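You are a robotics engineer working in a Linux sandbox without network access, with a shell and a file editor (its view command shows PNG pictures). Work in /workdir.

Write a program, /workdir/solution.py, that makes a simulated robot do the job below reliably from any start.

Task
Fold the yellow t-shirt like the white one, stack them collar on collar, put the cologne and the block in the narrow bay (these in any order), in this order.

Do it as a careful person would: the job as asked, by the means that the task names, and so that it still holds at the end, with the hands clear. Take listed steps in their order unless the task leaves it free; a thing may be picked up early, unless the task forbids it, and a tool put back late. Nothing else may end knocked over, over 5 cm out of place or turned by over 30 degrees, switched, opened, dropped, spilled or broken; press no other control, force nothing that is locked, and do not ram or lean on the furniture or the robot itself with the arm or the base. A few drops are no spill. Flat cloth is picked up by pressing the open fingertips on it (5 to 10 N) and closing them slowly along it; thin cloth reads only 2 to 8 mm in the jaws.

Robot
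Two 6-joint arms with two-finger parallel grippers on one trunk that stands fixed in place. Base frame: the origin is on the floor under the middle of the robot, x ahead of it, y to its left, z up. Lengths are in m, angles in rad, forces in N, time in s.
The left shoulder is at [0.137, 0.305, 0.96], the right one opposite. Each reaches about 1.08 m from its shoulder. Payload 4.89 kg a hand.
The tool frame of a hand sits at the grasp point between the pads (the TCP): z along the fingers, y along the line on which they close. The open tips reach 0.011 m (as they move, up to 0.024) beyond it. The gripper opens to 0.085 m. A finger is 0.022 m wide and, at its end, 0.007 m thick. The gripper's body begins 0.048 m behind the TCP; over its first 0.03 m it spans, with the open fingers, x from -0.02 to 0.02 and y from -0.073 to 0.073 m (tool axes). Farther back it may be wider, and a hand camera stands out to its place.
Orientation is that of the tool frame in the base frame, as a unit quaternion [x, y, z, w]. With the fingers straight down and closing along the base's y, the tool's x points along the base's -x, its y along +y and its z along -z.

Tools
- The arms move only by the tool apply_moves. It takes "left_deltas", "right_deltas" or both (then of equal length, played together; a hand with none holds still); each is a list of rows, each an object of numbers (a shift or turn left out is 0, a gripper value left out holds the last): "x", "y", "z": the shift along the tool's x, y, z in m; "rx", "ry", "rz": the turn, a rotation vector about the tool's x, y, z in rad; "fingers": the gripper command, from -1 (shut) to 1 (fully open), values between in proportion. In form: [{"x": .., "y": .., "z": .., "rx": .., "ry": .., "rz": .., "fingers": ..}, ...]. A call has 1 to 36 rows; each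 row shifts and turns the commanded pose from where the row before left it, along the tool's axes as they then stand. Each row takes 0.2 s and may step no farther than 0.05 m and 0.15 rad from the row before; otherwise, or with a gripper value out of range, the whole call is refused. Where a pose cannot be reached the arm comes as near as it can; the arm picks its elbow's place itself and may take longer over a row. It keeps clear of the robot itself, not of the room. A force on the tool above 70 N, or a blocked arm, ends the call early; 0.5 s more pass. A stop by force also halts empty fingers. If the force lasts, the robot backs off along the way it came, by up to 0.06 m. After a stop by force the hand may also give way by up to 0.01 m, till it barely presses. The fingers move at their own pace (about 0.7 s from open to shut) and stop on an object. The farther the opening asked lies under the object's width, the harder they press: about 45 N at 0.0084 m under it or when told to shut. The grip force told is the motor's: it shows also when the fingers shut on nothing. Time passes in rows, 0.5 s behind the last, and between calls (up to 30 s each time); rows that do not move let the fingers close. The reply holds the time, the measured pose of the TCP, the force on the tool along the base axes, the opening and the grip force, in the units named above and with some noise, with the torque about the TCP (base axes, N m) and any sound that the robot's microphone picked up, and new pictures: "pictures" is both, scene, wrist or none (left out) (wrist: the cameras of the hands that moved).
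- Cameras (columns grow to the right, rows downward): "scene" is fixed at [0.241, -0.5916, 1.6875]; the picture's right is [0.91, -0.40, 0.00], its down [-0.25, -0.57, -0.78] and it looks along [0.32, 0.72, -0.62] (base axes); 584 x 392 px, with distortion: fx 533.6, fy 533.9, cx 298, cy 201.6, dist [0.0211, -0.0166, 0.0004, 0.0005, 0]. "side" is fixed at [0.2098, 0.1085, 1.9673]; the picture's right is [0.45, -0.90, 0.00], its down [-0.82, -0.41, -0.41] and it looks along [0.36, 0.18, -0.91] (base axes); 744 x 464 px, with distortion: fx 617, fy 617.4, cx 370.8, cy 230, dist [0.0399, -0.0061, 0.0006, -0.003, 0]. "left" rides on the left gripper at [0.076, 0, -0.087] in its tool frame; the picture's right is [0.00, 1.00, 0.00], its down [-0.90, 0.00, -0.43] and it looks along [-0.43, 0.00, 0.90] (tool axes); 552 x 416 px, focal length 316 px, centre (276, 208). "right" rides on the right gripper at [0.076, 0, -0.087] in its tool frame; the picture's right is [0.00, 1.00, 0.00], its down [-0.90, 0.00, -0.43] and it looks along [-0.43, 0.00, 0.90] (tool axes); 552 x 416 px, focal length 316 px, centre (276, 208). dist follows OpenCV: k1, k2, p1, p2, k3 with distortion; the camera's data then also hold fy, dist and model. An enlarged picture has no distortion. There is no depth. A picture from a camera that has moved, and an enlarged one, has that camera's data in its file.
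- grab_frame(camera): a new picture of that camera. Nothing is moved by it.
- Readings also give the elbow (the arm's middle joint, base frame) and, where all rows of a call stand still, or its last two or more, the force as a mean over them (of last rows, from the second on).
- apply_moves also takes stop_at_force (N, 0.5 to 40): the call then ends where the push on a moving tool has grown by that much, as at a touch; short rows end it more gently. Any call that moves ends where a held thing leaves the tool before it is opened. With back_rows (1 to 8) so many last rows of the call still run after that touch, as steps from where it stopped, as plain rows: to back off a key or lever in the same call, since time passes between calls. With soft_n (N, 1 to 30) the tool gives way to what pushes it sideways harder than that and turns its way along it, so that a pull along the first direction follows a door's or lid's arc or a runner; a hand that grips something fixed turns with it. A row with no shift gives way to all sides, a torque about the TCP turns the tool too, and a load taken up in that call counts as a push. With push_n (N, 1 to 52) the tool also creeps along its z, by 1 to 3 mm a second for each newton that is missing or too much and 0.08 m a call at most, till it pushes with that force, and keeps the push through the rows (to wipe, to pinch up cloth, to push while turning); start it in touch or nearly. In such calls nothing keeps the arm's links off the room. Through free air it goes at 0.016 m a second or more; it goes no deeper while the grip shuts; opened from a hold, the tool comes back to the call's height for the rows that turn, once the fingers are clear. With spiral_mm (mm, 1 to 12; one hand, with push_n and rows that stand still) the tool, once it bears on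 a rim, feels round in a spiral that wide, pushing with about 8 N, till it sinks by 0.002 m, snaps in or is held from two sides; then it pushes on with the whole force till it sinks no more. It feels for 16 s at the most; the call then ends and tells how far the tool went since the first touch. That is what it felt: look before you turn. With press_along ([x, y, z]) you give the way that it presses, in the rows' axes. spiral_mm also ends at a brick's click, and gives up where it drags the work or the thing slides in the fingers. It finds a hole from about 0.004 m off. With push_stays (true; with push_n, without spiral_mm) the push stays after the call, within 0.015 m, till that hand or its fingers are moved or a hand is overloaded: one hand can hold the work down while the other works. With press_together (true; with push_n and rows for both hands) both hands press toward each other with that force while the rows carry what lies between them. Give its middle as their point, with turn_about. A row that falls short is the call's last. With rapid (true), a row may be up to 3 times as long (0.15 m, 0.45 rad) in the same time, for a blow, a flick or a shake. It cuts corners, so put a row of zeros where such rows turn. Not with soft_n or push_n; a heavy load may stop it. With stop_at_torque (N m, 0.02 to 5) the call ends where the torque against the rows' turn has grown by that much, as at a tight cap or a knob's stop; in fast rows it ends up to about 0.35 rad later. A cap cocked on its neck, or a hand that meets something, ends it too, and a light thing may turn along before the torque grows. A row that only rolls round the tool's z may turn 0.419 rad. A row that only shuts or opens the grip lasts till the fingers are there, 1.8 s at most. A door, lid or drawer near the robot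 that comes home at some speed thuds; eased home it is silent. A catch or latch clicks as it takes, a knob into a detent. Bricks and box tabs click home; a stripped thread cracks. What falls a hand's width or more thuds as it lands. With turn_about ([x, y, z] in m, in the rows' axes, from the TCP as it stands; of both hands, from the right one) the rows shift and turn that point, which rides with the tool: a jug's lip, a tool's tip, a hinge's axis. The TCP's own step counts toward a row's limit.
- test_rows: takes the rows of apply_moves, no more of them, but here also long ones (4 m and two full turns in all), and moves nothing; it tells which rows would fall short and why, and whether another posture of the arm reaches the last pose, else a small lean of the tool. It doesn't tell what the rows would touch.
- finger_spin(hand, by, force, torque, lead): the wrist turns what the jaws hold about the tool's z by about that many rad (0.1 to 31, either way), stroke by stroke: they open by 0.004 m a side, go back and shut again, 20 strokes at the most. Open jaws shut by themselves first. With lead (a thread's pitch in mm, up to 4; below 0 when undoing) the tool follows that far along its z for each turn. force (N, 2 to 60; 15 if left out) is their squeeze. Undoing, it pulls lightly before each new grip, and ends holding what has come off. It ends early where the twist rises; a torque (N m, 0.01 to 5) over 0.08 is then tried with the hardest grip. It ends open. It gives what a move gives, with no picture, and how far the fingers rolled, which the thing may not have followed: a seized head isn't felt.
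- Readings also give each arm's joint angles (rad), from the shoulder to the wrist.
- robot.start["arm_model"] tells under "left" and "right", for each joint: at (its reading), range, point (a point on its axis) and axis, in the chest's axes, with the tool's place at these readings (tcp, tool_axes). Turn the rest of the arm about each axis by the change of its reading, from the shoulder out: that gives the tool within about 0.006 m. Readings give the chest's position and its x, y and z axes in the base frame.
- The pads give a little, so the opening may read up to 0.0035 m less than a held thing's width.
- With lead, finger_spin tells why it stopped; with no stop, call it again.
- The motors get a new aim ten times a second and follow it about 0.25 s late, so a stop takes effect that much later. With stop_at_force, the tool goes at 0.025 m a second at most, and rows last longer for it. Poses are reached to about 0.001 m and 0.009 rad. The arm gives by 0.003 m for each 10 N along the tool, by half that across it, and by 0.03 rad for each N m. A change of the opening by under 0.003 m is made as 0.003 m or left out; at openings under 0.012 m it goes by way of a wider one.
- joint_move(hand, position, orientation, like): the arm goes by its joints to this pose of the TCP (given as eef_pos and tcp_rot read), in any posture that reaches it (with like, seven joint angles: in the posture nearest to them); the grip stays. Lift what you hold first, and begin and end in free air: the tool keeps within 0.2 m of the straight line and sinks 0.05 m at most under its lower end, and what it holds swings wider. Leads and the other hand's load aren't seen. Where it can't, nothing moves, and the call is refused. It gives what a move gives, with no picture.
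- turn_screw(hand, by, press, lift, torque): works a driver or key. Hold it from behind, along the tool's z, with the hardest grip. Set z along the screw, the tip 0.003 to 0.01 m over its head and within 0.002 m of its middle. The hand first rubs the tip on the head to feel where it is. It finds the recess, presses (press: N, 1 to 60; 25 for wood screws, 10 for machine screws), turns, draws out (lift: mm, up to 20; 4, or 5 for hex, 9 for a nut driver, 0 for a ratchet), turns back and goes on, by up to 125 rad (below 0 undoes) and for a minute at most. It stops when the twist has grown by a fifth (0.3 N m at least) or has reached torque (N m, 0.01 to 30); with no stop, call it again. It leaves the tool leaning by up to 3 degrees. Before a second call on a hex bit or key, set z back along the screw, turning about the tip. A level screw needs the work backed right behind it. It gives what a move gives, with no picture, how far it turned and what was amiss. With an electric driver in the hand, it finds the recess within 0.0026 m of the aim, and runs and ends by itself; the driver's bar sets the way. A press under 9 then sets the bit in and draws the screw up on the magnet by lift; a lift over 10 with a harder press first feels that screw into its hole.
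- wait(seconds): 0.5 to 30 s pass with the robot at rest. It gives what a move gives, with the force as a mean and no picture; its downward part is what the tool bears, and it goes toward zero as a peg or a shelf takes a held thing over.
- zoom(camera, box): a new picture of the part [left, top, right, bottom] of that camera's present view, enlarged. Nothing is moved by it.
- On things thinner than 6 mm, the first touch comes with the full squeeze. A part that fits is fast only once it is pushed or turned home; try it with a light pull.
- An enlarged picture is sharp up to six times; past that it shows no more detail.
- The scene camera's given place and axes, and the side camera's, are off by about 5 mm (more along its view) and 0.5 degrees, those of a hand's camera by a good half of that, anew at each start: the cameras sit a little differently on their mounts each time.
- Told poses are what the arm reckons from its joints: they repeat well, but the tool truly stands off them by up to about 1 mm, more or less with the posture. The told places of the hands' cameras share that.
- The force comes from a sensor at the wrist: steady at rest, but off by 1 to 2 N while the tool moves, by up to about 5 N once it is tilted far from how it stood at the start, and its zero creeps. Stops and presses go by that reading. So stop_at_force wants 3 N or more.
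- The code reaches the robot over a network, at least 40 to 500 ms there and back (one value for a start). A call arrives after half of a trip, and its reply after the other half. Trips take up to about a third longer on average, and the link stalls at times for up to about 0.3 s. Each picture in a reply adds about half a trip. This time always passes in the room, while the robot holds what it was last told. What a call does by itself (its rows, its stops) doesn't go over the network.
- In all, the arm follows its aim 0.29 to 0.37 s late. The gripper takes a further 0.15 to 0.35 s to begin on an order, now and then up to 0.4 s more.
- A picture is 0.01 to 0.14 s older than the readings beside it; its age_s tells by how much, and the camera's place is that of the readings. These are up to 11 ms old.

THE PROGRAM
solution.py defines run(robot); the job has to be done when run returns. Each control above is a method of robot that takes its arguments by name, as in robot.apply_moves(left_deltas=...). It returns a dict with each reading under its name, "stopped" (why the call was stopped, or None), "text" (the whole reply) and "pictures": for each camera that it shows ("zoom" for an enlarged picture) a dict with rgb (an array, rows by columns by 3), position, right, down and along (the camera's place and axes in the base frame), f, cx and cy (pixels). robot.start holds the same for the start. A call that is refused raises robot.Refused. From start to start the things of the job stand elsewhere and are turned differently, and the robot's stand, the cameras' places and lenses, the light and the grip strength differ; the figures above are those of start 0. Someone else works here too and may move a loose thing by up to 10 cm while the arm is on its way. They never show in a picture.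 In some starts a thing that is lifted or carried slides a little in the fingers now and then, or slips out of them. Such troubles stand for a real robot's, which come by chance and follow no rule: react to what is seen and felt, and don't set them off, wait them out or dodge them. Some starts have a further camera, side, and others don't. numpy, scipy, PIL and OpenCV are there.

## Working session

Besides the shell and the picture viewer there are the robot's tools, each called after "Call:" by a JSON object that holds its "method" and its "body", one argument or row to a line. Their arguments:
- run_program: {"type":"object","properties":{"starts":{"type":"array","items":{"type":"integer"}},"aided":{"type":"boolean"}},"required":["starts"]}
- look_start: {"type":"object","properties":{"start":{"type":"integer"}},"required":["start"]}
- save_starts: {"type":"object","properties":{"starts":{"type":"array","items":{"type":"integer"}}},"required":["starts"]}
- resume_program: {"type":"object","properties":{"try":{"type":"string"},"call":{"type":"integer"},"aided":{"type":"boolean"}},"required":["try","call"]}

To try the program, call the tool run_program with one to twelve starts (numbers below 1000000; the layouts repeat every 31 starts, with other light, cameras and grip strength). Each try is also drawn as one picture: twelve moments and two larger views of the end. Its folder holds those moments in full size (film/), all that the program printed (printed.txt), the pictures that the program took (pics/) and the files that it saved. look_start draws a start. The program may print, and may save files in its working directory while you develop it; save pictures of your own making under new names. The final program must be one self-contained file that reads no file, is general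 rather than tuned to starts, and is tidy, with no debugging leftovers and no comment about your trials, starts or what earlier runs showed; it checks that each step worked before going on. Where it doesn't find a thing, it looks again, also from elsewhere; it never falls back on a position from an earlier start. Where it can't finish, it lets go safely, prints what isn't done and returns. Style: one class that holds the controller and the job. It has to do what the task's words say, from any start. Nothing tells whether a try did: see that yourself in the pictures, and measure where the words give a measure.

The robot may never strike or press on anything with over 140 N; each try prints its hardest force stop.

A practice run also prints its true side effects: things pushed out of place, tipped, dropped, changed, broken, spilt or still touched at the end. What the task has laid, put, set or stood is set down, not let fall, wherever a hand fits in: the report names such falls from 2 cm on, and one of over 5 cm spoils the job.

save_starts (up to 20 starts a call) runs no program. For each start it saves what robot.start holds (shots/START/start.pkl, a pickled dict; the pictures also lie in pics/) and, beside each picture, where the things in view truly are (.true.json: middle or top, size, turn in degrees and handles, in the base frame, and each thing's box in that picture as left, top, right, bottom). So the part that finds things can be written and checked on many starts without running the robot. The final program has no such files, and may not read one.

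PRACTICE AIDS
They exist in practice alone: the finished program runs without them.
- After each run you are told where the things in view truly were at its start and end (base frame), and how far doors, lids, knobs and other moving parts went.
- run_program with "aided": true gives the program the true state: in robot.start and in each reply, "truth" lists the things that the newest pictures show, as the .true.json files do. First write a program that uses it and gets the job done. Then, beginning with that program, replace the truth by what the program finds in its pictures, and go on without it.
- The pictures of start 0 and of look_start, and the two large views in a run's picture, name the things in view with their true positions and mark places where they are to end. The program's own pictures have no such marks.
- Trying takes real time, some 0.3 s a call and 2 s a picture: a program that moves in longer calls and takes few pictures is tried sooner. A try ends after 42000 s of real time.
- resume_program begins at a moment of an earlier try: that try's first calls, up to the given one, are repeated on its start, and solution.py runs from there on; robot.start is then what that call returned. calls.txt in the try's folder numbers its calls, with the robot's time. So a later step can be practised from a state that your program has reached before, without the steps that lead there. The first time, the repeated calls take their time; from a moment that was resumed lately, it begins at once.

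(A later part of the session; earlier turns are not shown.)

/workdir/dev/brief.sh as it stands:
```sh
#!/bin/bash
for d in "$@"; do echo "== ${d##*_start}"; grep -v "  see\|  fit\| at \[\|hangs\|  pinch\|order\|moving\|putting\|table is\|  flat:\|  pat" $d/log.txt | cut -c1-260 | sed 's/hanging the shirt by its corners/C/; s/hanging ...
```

Call:
{"method": "run_program", "body": {
  "starts": [110,113,114,116,117,119,121,122,123,124,126,128],
  "aided": true
}}

```text
start 110: the program ran to its end; ended at 536 s after 202 calls; force stops 0; side effects: none; picture: runs/026_start110/film.png
truly, at the start (base frame, m): yellow t-shirt middle [0.729, 0.511, 0.766], its own corners (two of the hem, then the upper outer ends) [[0.747, 0.519, 0.741], [0.682, 0.536, 0.741], [0.641, 0.545, 0.745], [0.828, 0.507, 0.741]], the middle of its top edge [0.647, 0.592, 0.741], 24% lying open; cologne middle [0.85, 0.201, 0.785], turned 54.0 degrees; narrow bay top [0.495, 0.654, 0.744], turned 59.0 degrees; block middle [0.883, 0.293, 0.76], turned 105.0 degrees; teal gift tray middle [0.568, 0.774, 0.757], turned -31.0 degrees
truly, at the end (base frame, m): yellow t-shirt middle [0.592, 0.801, 0.779], its own corners (two of the hem, then the upper outer ends) [[0.599, 0.892, 0.766], [0.651, 0.839, 0.77], [0.558, 0.845, 0.787], [0.595, 0.8, 0.766]], the middle of its top edge [0.652, 0.885, 0.768], 26% lying open; cologne middle [0.452, 0.68, 0.789], turned 115.0 degrees; narrow bay top [0.497, 0.65, 0.744], turned 58.0 degrees; block middle [0.537, 0.628, 0.764], turned 148.0 degrees; toy car middle [0.58, -0.523, 0.831], turned -126.0 degrees; box lid middle [0.424, -0.679, 0.897], turned -135.0 degrees; gift box middle [0.424, -0.679, 0.848], turned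 -135.0 degrees; ball of jute twine middle [0.735, -0.368, 0.837], turned -117.0 degrees

start 113: the program ran to its end; ended at 572 s after 207 calls; force stops 0; side effects: none; picture: runs/026_start113/film.png
truly, at the start (base frame, m): yellow t-shirt middle [0.654, 0.516, 0.766], its own corners (two of the hem, then the upper outer ends) [[0.67, 0.526, 0.741], [0.604, 0.535, 0.741], [0.562, 0.539, 0.745], [0.752, 0.523, 0.741]], the middle of its top edge [0.562, 0.586, 0.741], 24% lying open; cologne middle [0.767, 0.151, 0.785], turned -81.0 degrees; narrow bay top [0.413, 0.664, 0.744], turned 31.0 degrees; block middle [0.832, 0.315, 0.76], turned 174.0 degrees; toy car middle [0.544, -0.559, 0.831], turned -126.0 degrees; box lid middle [0.389, -0.714, 0.897], turned -135.0 degrees; ball of jute twine middle [0.7, -0.403, 0.837], turned -117.0 degrees; teal gift tray middle [0.533, 0.736, 0.757], turned -59.0 degrees; gift box middle [0.389, -0.714, 0.848], turned -135.0 degrees; folded white t-shirt middle [0.565, 0.755, 0.754], turned -59.0 degrees
truly, at the end (base frame, m): yellow t-shirt middle [0.556, 0.74, 0.778], its own corners (two of the hem, then the upper outer ends) [[0.611, 0.824, 0.769], [0.641, 0.772, 0.766], [0.549, 0.788, 0.766], [0.587, 0.754, 0.778]], the middle of its top edge [0.649, 0.793, 0.767], 27% lying open; cologne middle [0.39, 0.701, 0.789], turned -51.0 degrees; narrow bay top [0.414, 0.657, 0.744], turned 30.0 degrees; block middle [0.44, 0.617, 0.764], turned -150.0 degrees; toy car middle [0.544, -0.559, 0.831], turned -126.0 degrees; box lid middle [0.389, -0.714, 0.897], turned -135.0 degrees; ball of jute twine middle [0.7, -0.403, 0.837], turned -117.0 degrees; gift box middle [0.389, -0.714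, 0.848], turned -135.0 degrees

start 114: the program ran to its end; ended at 576 s after 208 calls; force stops 0; side effects: none; picture: runs/026_start114/film.png
truly, at the start (base frame, m): yellow t-shirt middle [0.781, -0.226, 0.766], its own corners (two of the hem, then the upper outer ends) [[0.799, -0.231, 0.741], [0.76, -0.177, 0.741], [0.734, -0.144, 0.745], [0.854, -0.293, 0.741]], the middle of its top edge [0.769, -0.112, 0.741], 24% lying open; cologne middle [0.7, -0.491, 0.785], turned -22.0 degrees; narrow bay top [0.752, 0.216, 0.744], turned -1.0 degrees; block middle [0.906, -0.478, 0.76], turned 137.0 degrees
truly, at the end (base frame, m): yellow t-shirt middle [0.919, 0.229, 0.777], its own corners (two of the hem, then the upper outer ends) [[1.032, 0.263, 0.77], [1.008, 0.201, 0.766], [0.946, 0.254, 0.783], [0.944, 0.201, 0.766]], the middle of its top edge [1.024, 0.23, 0.77], 27% lying open; cologne middle [0.749, 0.167, 0.789], turned -2.0 degrees; narrow bay top [0.749, 0.216, 0.744], turned -1.0 degrees; block middle [0.749, 0.267, 0.764], turned 179.0 degrees

start 116: the program ran to its end; ended at 598 s after 200 calls; force stops 0; side effects: none; picture: runs/026_start116/film.png
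truly, at the start (base frame, m): yellow t-shirt middle [0.858, -0.367, 0.766], its own corners (two of the hem, then the upper outer ends) [[0.877, -0.369, 0.741], [0.829, -0.323, 0.741], [0.797, -0.295, 0.745], [0.942, -0.419, 0.741]], the middle of its top edge [0.826, -0.257, 0.741], 24% lying open; cologne middle [0.803, -0.644, 0.785], turned -118.0 degrees; narrow bay top [0.701, 0.104, 0.744], turned -6.0 degrees; block middle [0.899, -0.541, 0.76], turned -36.0 degrees; teal gift tray middle [0.84, 0.091, 0.757], turned -96.0 degrees; folded white t-shirt middle [0.877, 0.087, 0.754], turned -96.0 degrees
truly, at the end (base frame, m): yellow t-shirt middle [0.869, 0.093, 0.777], its own corners (two of the hem, then the upper outer ends) [[0.974, 0.106, 0.766], [0.979, 0.056, 0.775], [0.882, 0.124, 0.766], [0.882, 0.093, 0.78]], the middle of its top edge [0.971, 0.083, 0.778], 27% lying open; cologne middle [0.702, 0.162, 0.789], turned -99.0 degrees; narrow bay top [0.697, 0.113, 0.744], turned -6.0 degrees; block middle [0.69, 0.061, 0.764], turned -6.0 degrees

start 117: the program ran to its end; ended at 648 s after 242 calls; force stops 0; side effects: none; picture: runs/026_start117/film.png
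truly, at the start (base frame, m): yellow t-shirt middle [0.897, -0.222, 0.766], its own corners (two of the hem, then the upper outer ends) [[0.916, -0.221, 0.741], [0.862, -0.181, 0.741], [0.828, -0.157, 0.745], [0.986, -0.264, 0.741]], the middle of its top edge [0.851, -0.116, 0.741], 24% lying open; cologne middle [0.74, -0.45, 0.785], turned -38.0 degrees; narrow bay top [0.717, 0.095, 0.744], turned 8.0 degrees; block middle [0.823, -0.579, 0.76], turned 61.0 degrees
truly, at the end (base frame, m): yellow t-shirt middle [0.886, 0.116, 0.775], its own corners (two of the hem, then the upper outer ends) [[0.98, 0.173, 0.766], [0.995, 0.103, 0.766], [0.918, 0.161, 0.766], [0.905, 0.102, 0.775]], the middle of its top edge [0.985, 0.15, 0.772], 28% lying open; cologne middle [0.709, 0.144, 0.789], turned -19.0 degrees; narrow bay top [0.717, 0.095, 0.744], turned 8.0 degrees; block middle [0.72, 0.044, 0.764], turned 98.0 degrees

start 119: the program ran to its end; ended at 621 s after 228 calls; force stops 0; side effects: none; picture: runs/026_start119/film.png
truly, at the start (base frame, m): yellow t-shirt middle [0.756, -0.204, 0.766], its own corners (two of the hem, then the upper outer ends) [[0.773, -0.213, 0.741], [0.747, -0.151, 0.741], [0.73, -0.113, 0.745], [0.811, -0.286, 0.741]], the middle of its top edge [0.771, -0.09, 0.741], 24% lying open; cologne middle [0.869, -0.534, 0.785], turned 1.0 degrees; narrow bay top [0.753, 0.065, 0.744], turned -7.0 degrees; block middle [0.722, -0.554, 0.76], turned 71.0 degrees
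truly, at the end (base frame, m): yellow t-shirt middle [0.924, 0.041, 0.777], its own corners (two of the hem, then the upper outer ends) [[1.036, 0.062, 0.766], [0.96, -0.04, 0.778], [0.932, 0.054, 0.775], [0.964, 0.027, 0.772]], the middle of its top edge [1.018, 0.013, 0.772], 29% lying open; cologne middle [0.753, 0.113, 0.789], turned 12.0 degrees; narrow bay top [0.752, 0.063, 0.744], turned -7.0 degrees; block middle [0.743, 0.015, 0.764], turned 83.0 degrees

start 121: the program ran to its end; ended at 534 s after 178 calls; force stops 0; side effects: none; picture: runs/026_start121/film.png
truly, at the start (base frame, m): yellow t-shirt middle [0.836, -0.194, 0.766], its own corners (two of the hem, then the upper outer ends) [[0.855, -0.194, 0.741], [0.803, -0.153, 0.741], [0.77, -0.127, 0.745], [0.924, -0.24, 0.741]], the middle of its top edge [0.795, -0.087, 0.741], 24% lying open; cologne middle [0.861, -0.415, 0.785], turned -13.0 degrees; narrow bay top [0.779, 0.137, 0.744], turned 11.0 degrees; block middle [0.686, -0.47, 0.76], turned -51.0 degrees
truly, at the end (base frame, m): yellow t-shirt middle [0.944, 0.171, 0.777], its own corners (two of the hem, then the upper outer ends) [[1.038, 0.229, 0.769], [1.04, 0.147, 0.766], [0.972, 0.196, 0.781], [0.96, 0.149, 0.766]], the middle of its top edge [1.047, 0.204, 0.771], 28% lying open; cologne middle [0.78, 0.087, 0.789], turned 7.0 degrees; narrow bay top [0.779, 0.137, 0.744], turned 11.0 degrees; block middle [0.762, 0.186, 0.764], turned 11.0 degrees

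start 122: the program ran to its end; ended at 555 s after 194 calls; force stops 0; side effects: none; picture: runs/026_start122/film.png
truly, at the start (base frame, m): yellow t-shirt middle [0.829, -0.274, 0.766], its own corners (two of the hem, then the upper outer ends) [[0.848, -0.273, 0.741], [0.794, -0.234, 0.741], [0.759, -0.21, 0.745], [0.919, -0.314, 0.741]], the middle of its top edge [0.782, -0.169, 0.741], 24% lying open; cologne middle [0.85, -0.479, 0.785], turned 0.0 degrees; narrow bay top [0.728, 0.027, 0.744], turned 11.0 degrees; block middle [0.706, -0.453, 0.76], turned -156.0 degrees; teal gift tray middle [0.866, 0.052, 0.757], turned -79.0 degrees; folded white t-shirt middle [0.902, 0.059, 0.754], turned -79.0 degrees
truly, at the end (base frame, m): yellow t-shirt middle [0.888, 0.06, 0.777], its own corners (two of the hem, then the upper outer ends) [[0.968, 0.087, 0.77], [0.997, 0.027, 0.766], [0.902, 0.082, 0.788], [0.921, 0.052, 0.766]], the middle of its top edge [0.994, 0.075, 0.771], 28% lying open; cologne middle [0.719, 0.08, 0.789], turned 19.0 degrees; narrow bay top [0.728, 0.026, 0.744], turned 10.0 degrees; block middle [0.736, -0.019, 0.764], turned -80.0 degrees

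start 123: the program ran to its end; ended at 820 s after 272 calls; force stops 0; side effects: none; picture: runs/026_start123/film.png
truly, at the start (base frame, m): yellow t-shirt middle [0.861, -0.414, 0.766], its own corners (two of the hem, then the upper outer ends) [[0.875, -0.426, 0.741], [0.864, -0.36, 0.741], [0.856, -0.319, 0.745], [0.897, -0.506, 0.741]], the middle of its top edge [0.901, -0.306, 0.741], 24% lying open; cologne middle [0.795, -0.545, 0.785], turned -137.0 degrees; narrow bay top [0.709, -0.029, 0.744], turned 0.0 degrees; block middle [0.71, -0.708, 0.76], turned 12.0 degrees
truly, at the end (base frame, m): yellow t-shirt middle [0.89, -0.024, 0.776], its own corners (two of the hem, then the upper outer ends) [[0.997, 0.011, 0.766], [0.972, -0.055, 0.768], [0.952, -0.004, 0.768], [0.899, -0.032, 0.786]], the middle of its top edge [0.993, -0.009, 0.769], 29% lying open; cologne middle [0.707, 0.017, 0.789], turned -147.0 degrees; narrow bay top [0.71, -0.032, 0.744], turned 0.0 degrees; block middle [0.713, -0.081, 0.764], turned 90.0 degrees

start 124: the program ran to its end; ended at 587 s after 227 calls; force stops 0; side effects: none; picture: runs/026_start124/film.png
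truly, at the start (base frame, m): yellow t-shirt middle [0.765, 0.332, 0.766], its own corners (two of the hem, then the upper outer ends) [[0.784, 0.334, 0.741], [0.726, 0.368, 0.741], [0.69, 0.389, 0.745], [0.858, 0.299, 0.741]], the middle of its top edge [0.709, 0.432, 0.741], 24% lying open; cologne middle [0.957, 0.074, 0.785], turned 121.0 degrees; narrow bay top [0.487, 0.579, 0.744], turned 61.0 degrees; block middle [0.83, 0.054, 0.76], turned 76.0 degrees; teal gift tray middle [0.555, 0.702, 0.757], turned -29.0 degrees; folded white t-shirt middle [0.573, 0.735, 0.754], turned -29.0 degrees
truly, at the end (base frame, m): yellow t-shirt middle [0.572, 0.717, 0.776], its own corners (two of the hem, then the upper outer ends) [[0.595, 0.822, 0.769], [0.637, 0.779, 0.766], [0.56, 0.747, 0.766], [0.591, 0.732, 0.781]], the middle of its top edge [0.619, 0.814, 0.771], 29% lying open; cologne middle [0.448, 0.6, 0.789], turned -170.0 degrees; narrow bay top [0.488, 0.576, 0.744], turned 60.0 degrees; block middle [0.533, 0.55, 0.764], turned 150.0 degrees; toy car middle [0.615, -0.629, 0.831], turned -126.0 degrees; ball of jute twine middle [0.771, -0.474, 0.837], turned -117.0 degrees; gift box middle [0.46, -0.785, 0.848], turned -135.0 degrees; teal gift tray middle [0.557, 0.697, 0.757], turned -30.0 degrees

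start 126: the program ran to its end; ended at 744 s after 251 calls; force stops 0; side effects: none; picture: runs/026_start126/film.png
truly, at the start (base frame, m): yellow t-shirt middle [0.8, -0.295, 0.766], its own corners (two of the hem, then the upper outer ends) [[0.815, -0.284, 0.741], [0.749, -0.28, 0.741], [0.707, -0.278, 0.745], [0.898, -0.281, 0.741]], the middle of its top edge [0.704, -0.231, 0.741], 24% lying open; cologne middle [0.902, -0.535, 0.785], turned -105.0 degrees; narrow bay top [0.58, -0.1, 0.744], turned 64.0 degrees; block middle [1.014, -0.369, 0.76], turned 32.0 degrees; folded white t-shirt middle [0.659, 0.06, 0.754], turned -26.0 degrees; teal gift tray middle [0.642, 0.026, 0.757], turned -26.0 degrees
truly, at the end (base frame, m): yellow t-shirt middle [0.813, -0.315, 0.749], its own corners (two of the hem, then the upper outer ends) [[0.661, -0.22, 0.75], [0.948, -0.229, 0.744], [0.982, -0.344, 0.741], [0.681, -0.235, 0.746]], the middle of its top edge [0.856, -0.205, 0.742], 49% lying open; cologne middle [1.004, -0.646, 0.785], turned -105.0 degrees; narrow bay top [0.58, -0.1, 0.744], turned 64.0 degrees; block middle [0.38, 0.059, 0.76], turned 44.0 degrees

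start 128: the program ran to its end; ended at 620 s after 228 calls; force stops 0; side effects: none; picture: runs/026_start128/film.png
truly, at the start (base frame, m): yellow t-shirt middle [0.735, -0.361, 0.766], its own corners (two of the hem, then the upper outer ends) [[0.753, -0.366, 0.741], [0.713, -0.312, 0.741], [0.688, -0.279, 0.745], [0.808, -0.427, 0.741]], the middle of its top edge [0.722, -0.247, 0.741], 24% lying open; cologne middle [0.953, -0.48, 0.785], turned 9.0 degrees; narrow bay top [0.639, 0.096, 0.744], turned -4.0 degrees; block middle [0.678, -0.736, 0.76], turned -150.0 degrees; teal gift tray middle [0.779, 0.087, 0.757], turned -94.0 degrees; folded white t-shirt middle [0.817, 0.085, 0.754], turned -94.0 degrees
truly, at the end (base frame, m): yellow t-shirt middle [0.806, 0.082, 0.776], its own corners (two of the hem, then the upper outer ends) [[0.909, 0.112, 0.768], [0.904, 0.065, 0.766], [0.829, 0.106, 0.781], [0.83, 0.054, 0.766]], the middle of its top edge [0.92, 0.06, 0.771], 29% lying open; cologne middle [0.638, 0.145, 0.789], turned 23.0 degrees; narrow bay top [0.639, 0.096, 0.744], turned -4.0 degrees; block middle [0.632, 0.046, 0.764], turned -94.0 degrees
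```

```bash
cd /workdir && dev/brief.sh runs/026_*
```

```text
== 110
C pull S H F 
   [4145]   halved: length 0.49 fold 0.16 top 0.62 chest 0.00
   tray 
   [4179]   halved: length 0.51 fold 0.16 top 0.62 chest 0.00
   W again 
   [6692]   folded: edges 0.45 size 0.24 jutting 0.54 middle 0.28 collar 0.49 chest 0.00
   tray 
   [6830] the job is done
== 113
C S C S F 
   [4548]   halved: length 0.15 fold 0.12 top 0.18 chest 0.00
   tray 
   [4582]   halved: length 0.11 fold 0.12 top 0.18 chest 0.00
   W again 
   [6323]   folded: edges 0.30 size 0.31 jutting 0.36 middle 0.15 collar 0.18 chest 0.00
   tray 
   [6509] the job is done
== 114
C S H F 
   [3725]   halved: length 0.38 fold 0.20 top 0.39 chest 0.00
   tray 
   [3762]   halved: length 0.47 fold 0.21 top 0.39 chest 0.00
   W again 
   [5537]   folded: edges 0.39 size 0.39 jutting 0.46 middle 0.10 collar 0.12 chest 0.00
   tray 
   [5767] the job is done
== 116
pull C C S H F 
   [4336]   halved: length 0.37 fold 0.30 top 0.19 chest 0.16
   W again 
   [6147]   folded: edges 0.36 size 0.16 jutting 0.25 middle 0.18 collar 0.13 chest 0.00
   [6267] the job is done
== 117
C S C S C C H F 
   [6101]   halved: length 0.36 fold 0.08 top 0.15 chest 0.00
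   W again 
   [7033]   folded: edges 0.30 size 0.58 jutting 0.43 middle 0.27 collar 0.09 chest 0.00
   [7136] the job is done
== 119
C S H S F 
   [4080]   halved: length 0.22 fold 0.09 top 0.19 chest 0.00
   tray 
   [4117]   halved: length 0.28 fold 0.09 top 0.19 chest 0.00
   W again 
   [5913]   folded: edges 0.49 size 0.66 jutting 0.41 middle 0.34 collar 0.17 chest 0.00
   tray 
   [6099] the job is done
== 121
C S S F 
   [3818]   halved: length 0.44 fold 0.08 top 0.15 chest 0.00
   W again 
   [5870]   folded: edges 0.34 size 0.63 jutting 0.35 middle 0.30 collar 0.06 chest 0.00
   [5990] the job is done
== 122
C S F 
   [3240]   halved: length 0.08 fold 0.18 top 0.40 chest 0.00
   tray 
   [3278]   halved: length 0.08 fold 0.19 top 0.42 chest 0.00
   W again 
   [5142]   folded: edges 0.30 size 0.45 jutting 0.41 middle 0.00 collar 0.09 chest 0.03
   tray 
   [5338] the job is done
== 123
pull C C C DRAW pull C pull C C pull S F 
   [7391]   halved: length 0.12 fold 0.18 top 0.14 chest 0.00
   W again 
   [8438]   folded: edges 0.54 size 0.69 jutting 0.45 middle 0.09 collar 0.35 chest 0.00
   [8540] the job is done
== 124
C S C S S F 
   [5383]   halved: length 0.36 fold 0.08 top 0.21 chest 0.00
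   tray 
   [5414]   halved: length 0.34 fold 0.08 top 0.20 chest 0.00
   W again 
   [6808]   folded: edges 0.44 size 0.53 jutting 0.15 middle 0.29 collar 0.21 chest 0.00
   tray 
   [6958] the job is done
== 126
pull C C S H F 
   [4393]   halved: length 0.11 fold 0.09 top -0.17 chest 0.00
   W again 
   [4868] FELL SHORT left now [ 0.791 -0.268  0.817 -0.332  0.375 -0.134  0.045] want [ 0.79  -0.268  0.756 -0.336  0.378 -0.132  0.049] | [ 0.791 -0.268  0.817 -0.332  0.375 -0.134  0.045] [ 0.916 -0.294  0.745 -0.202  0.002 -0.     0.   ]
   [4906] FELL SHORT left now [ 0.791 -0.268  0.817 -0.332  0.375 -0.134  0.045] want [0.42  0.42  1.04  0.    0.    0.    0.085] | [ 0.791 -0.268  0.817 -0.332  0.375 -0.134  0.045] [ 0.916 -0.294  0.745 -0.202  0.002 -0.     0.   ]
   [5187] FELL SHORT left now [ 0.784 -0.249  0.847 -0.325  0.4   -0.164  0.048] want [ 0.79  -0.268  0.756 -0.336  0.378 -0.132  0.049] | [ 0.784 -0.249  0.847 -0.325  0.4   -0.164  0.048] [ 0.916 -0.294  0.745 -0.202  0.004  0.002  0.   ]
   LOST 
   [5286]   widths 0.0 4.6 z 0.37 0.37
   pull C C C DRAW pull C S F 
   [9015] giving up: real time is up
   [9015]   widths 25.5 26.2 z 0.09 0.09
   [9021] not done: fold the yellow t-shirt neatly and stack it on the white one; put the cologne into the bay; put the block into the bay
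== 128
C S S C pull S H F 
   [5579]   halved: length 0.21 fold 0.13 top 0.24 chest 0.00
   W again 
   [6894]   folded: edges 0.55 size 0.74 jutting 0.28 middle 0.48 collar 0.19 chest 0.00
   [6998] the job is done
```

```bash
cd /workdir && grep -A4 "folding the sides" runs/026_*/log.txt | grep "  pinch" | cut -c1-120; echo; sed -n '/hanging the shirt by its middle/,$p' runs/026_start126/log.txt | cut -c1-250 | head -90
```

```text
runs/026_start110/log.txt-  366|4719   pinch l z7 t0.0 w8 F4 r z4 t0.4 w4 F1
runs/026_start110/log.txt-  377|5280   pinch l z6 t0.0 w8 F6
runs/026_start113/log.txt-  386|4977   pinch l z4 t0.0 w8 F5 r z3 t0.1 w2 F5
runs/026_start113/log.txt-  396|5324   pinch l z4 t0.0 w7 F9
runs/026_start114/log.txt-  339|4098   pinch l z4 t0.0 w3 F4 r z4 t0.0 w7 F5
runs/026_start114/log.txt-  348|4379   pinch r z4 t0.0 w6 F9
runs/026_start116/log.txt-  372|4678   pinch l z6 t0.1 w8 F4 r z6 t0.3 w4 F4
runs/026_start116/log.txt-  382|5031   pinch l z6 t0.1 w6 F8
runs/026_start117/log.txt-  460|6322   pinch l z5 t0.2 w6 F3 r z4 t0.0 w7 F6
runs/026_start117/log.txt-  468|6512   pinch l z5 t0.3 w7 F7
runs/026_start119/log.txt-  386|4333   pinch l z5 t0.1 w5 F4 r z6 t0.0 w7 F5
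runs/026_start119/log.txt-  396|4775   pinch r z5 t0.0 w8 F8
runs/026_start121/log.txt-  325|4228   pinch l z4 t0.1 w7 F4 r z6 t0.3 w5 F5
runs/026_start121/log.txt-  340|4733   pinch l z4 t0.1 w7 F6
runs/026_start122/log.txt-  306|3677   pinch l z4 t0.0 w6 F4 r z4 t0.0 w7 F7
runs/026_start122/log.txt-  317|4028   pinch r z4 t0.0 w7 F7
runs/026_start123/log.txt-  596|7722   pinch l z8 t0.4 w7 F3 r z4 t0.0 w5 F7
runs/026_start123/log.txt-  606|7941   pinch l z7 t0.4 w6 F5
runs/026_start124/log.txt-  409|5735   pinch l z4 t0.0 w6 F5 r z5 t0.1 w6 F6
runs/026_start124/log.txt-  423|6200   pinch l z4 t0.0 w6 F7
runs/026_start126/log.txt-  370|4737   pinch l z9 t0.4 w5 F2 r z4 t0.0 w7 F6
runs/026_start128/log.txt-  423|5902   pinch l z5 t0.1 w4 F3 r z4 t0.0 w7 F5
runs/026_start128/log.txt-  436|6272   pinch r z4 t0.0 w6 F8

  305|3654 hanging the shirt by its middle
  325|4022   pinch l z3 t0.0 w4 F2 r z2 t0.0 w4 F3
  330|4231 the shirt hangs 0.29 m wide
  345|4393   see08 area 0.0761 (0.53, 0.77) call 123
  345|4393   fit halved 0.46 P
  345|4393   halved: length 0.11 fold 0.09 top -0.17 chest 0.00
  353|4401   order 1 side 1
  353|4401 folding the sides under and laying the shirt on the white one
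  370|4737   pinch l z9 t0.4 w5 F2 r z4 t0.0 w7 F6
  370|4737 pinching again, since the lower half seems to have been missed
  372|4830   off by 0.019 left at [ 0.79  -0.269  0.836 -0.332  0.378 -0.129  0.045]
  373|4868 FELL SHORT left now [ 0.791 -0.268  0.817 -0.332  0.375 -0.134  0.045] want [ 0.79  -0.268  0.756 -0.336  0.378 -0.132  0.049] | [ 0.791 -0.268  0.817 -0.332  0.375 -0.134  0.045] [ 0.916 -0.294  0.745 -0.202  0.002 -0.     0.   ]
  374|4906 FELL SHORT left now [ 0.791 -0.268  0.817 -0.332  0.375 -0.134  0.045] want [0.42  0.42  1.04  0.    0.    0.    0.085] | [ 0.791 -0.268  0.817 -0.332  0.375 -0.134  0.045] [ 0.916 -0.294  0.745 -0.202  0.002 -0.     0.   ]
  383|5187 FELL SHORT left now [ 0.784 -0.249  0.847 -0.325  0.4   -0.164  0.048] want [ 0.79  -0.268  0.756 -0.336  0.378 -0.132  0.049] | [ 0.784 -0.249  0.847 -0.325  0.4   -0.164  0.048] [ 0.916 -0.294  0.745 -0.202  0.004  0.002  0.   ]
  383|5187   pinch l z106 t0.4 w48 F-1
  387|5286 the hold on the shirt was lost
  387|5286   widths 0.0 4.6 z 0.37 0.37
  408|5859   see09 area 0.0434 (0.29, 0.796) call 143
  408|5859   fit flat 0.17 u
  408|5860 pulling the shirt within reach of both hands
  422|6129   pinch r z6 t0.0 w5 F4
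  430|6230   see10 area 0.0440 (0.3, 0.791) call 151
  430|6230   fit flat 0.15 P
  430|6230 hanging the shirt by its corners
  453|6548   pinch l z6 t0.4 w4 F0 r z4 t0.0 w2 F3
  459|6651 the shirt hangs 0.20 m wide
  479|6765   see11 area 0.0977 (0.64, 0.776) call 166
  479|6766   fit flat 0.30 -
  479|6766 hanging the shirt by its corners
  502|6961   pinch l z5 t0.3 w3 F0 r z3 t0.0 w4 F4
  508|7060 the shirt hangs 0.28 m wide
  525|7178   see12 area 0.1092 (0.71, 0.794) call 178
  525|7178   fit flat 0.32 u
  525|7178 hanging the shirt by its corners
  540|7270   pinch l z5 t0.0 w5 F2 r z4 t0.3 w3 F3
  547|7349 the shirt hangs 0.44 m wide
  566|7467   see13 area 0.0699 (0.48, 0.777) call 193
  566|7467   fit flat 0.18 u
  566|7467 drawing the shirt out by one corner
  577|7554   pinch r z4 t0.2 w3 F4
  594|7829   see14 area 0.0578 (0.4, 0.788) call 202
  594|7829   fit flat 0.10 u
  594|7829 pulling the shirt within reach of both hands
  606|7916   pinch r z4 t0.0 w4 F3
  614|7987   see15 area 0.0673 (0.46, 0.789) call 210
  614|7987   fit flat 0.14 u
  614|7988 hanging the shirt by its corners
  633|8149   pinch l z5 t0.0 w6 F2 r z2 t0.0 w3 F2
  639|8240 the shirt hangs 0.43 m wide
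  661|8353   see16 area 0.0884 (0.6, 0.772) call 226
  661|8353   fit flat 0.29 P
  661|8353 hanging the shirt by its shoulders
  677|8443   pinch l z3 t0.0 w4 F2 r z2 t0.0 w4 F3
  682|8518 the shirt hangs 0.29 m wide
  702|8615   see17 area 0.1251 (0.83, 0.77) call 241
  702|8615   fit flat 0.41 P
  702|8615   flat: top 1.00 sides 0.29 hem 0.97 chest 0.06 waist 0.00
  702|8615 hanging the shirt by its middle
  722|8749   pinch l z3 t0.0 w4 F2 r z3 t0.0 w4 F3
  727|8827 the shirt hangs 0.30 m wide
  737|9015 giving up: real time is up
  737|9015   widths 25.5 26.2 z 0.09 0.09
  744|9021 not done: fold the yellow t-shirt neatly and stack it on the white one; put the cologne into the bay; put the block into the bay
```

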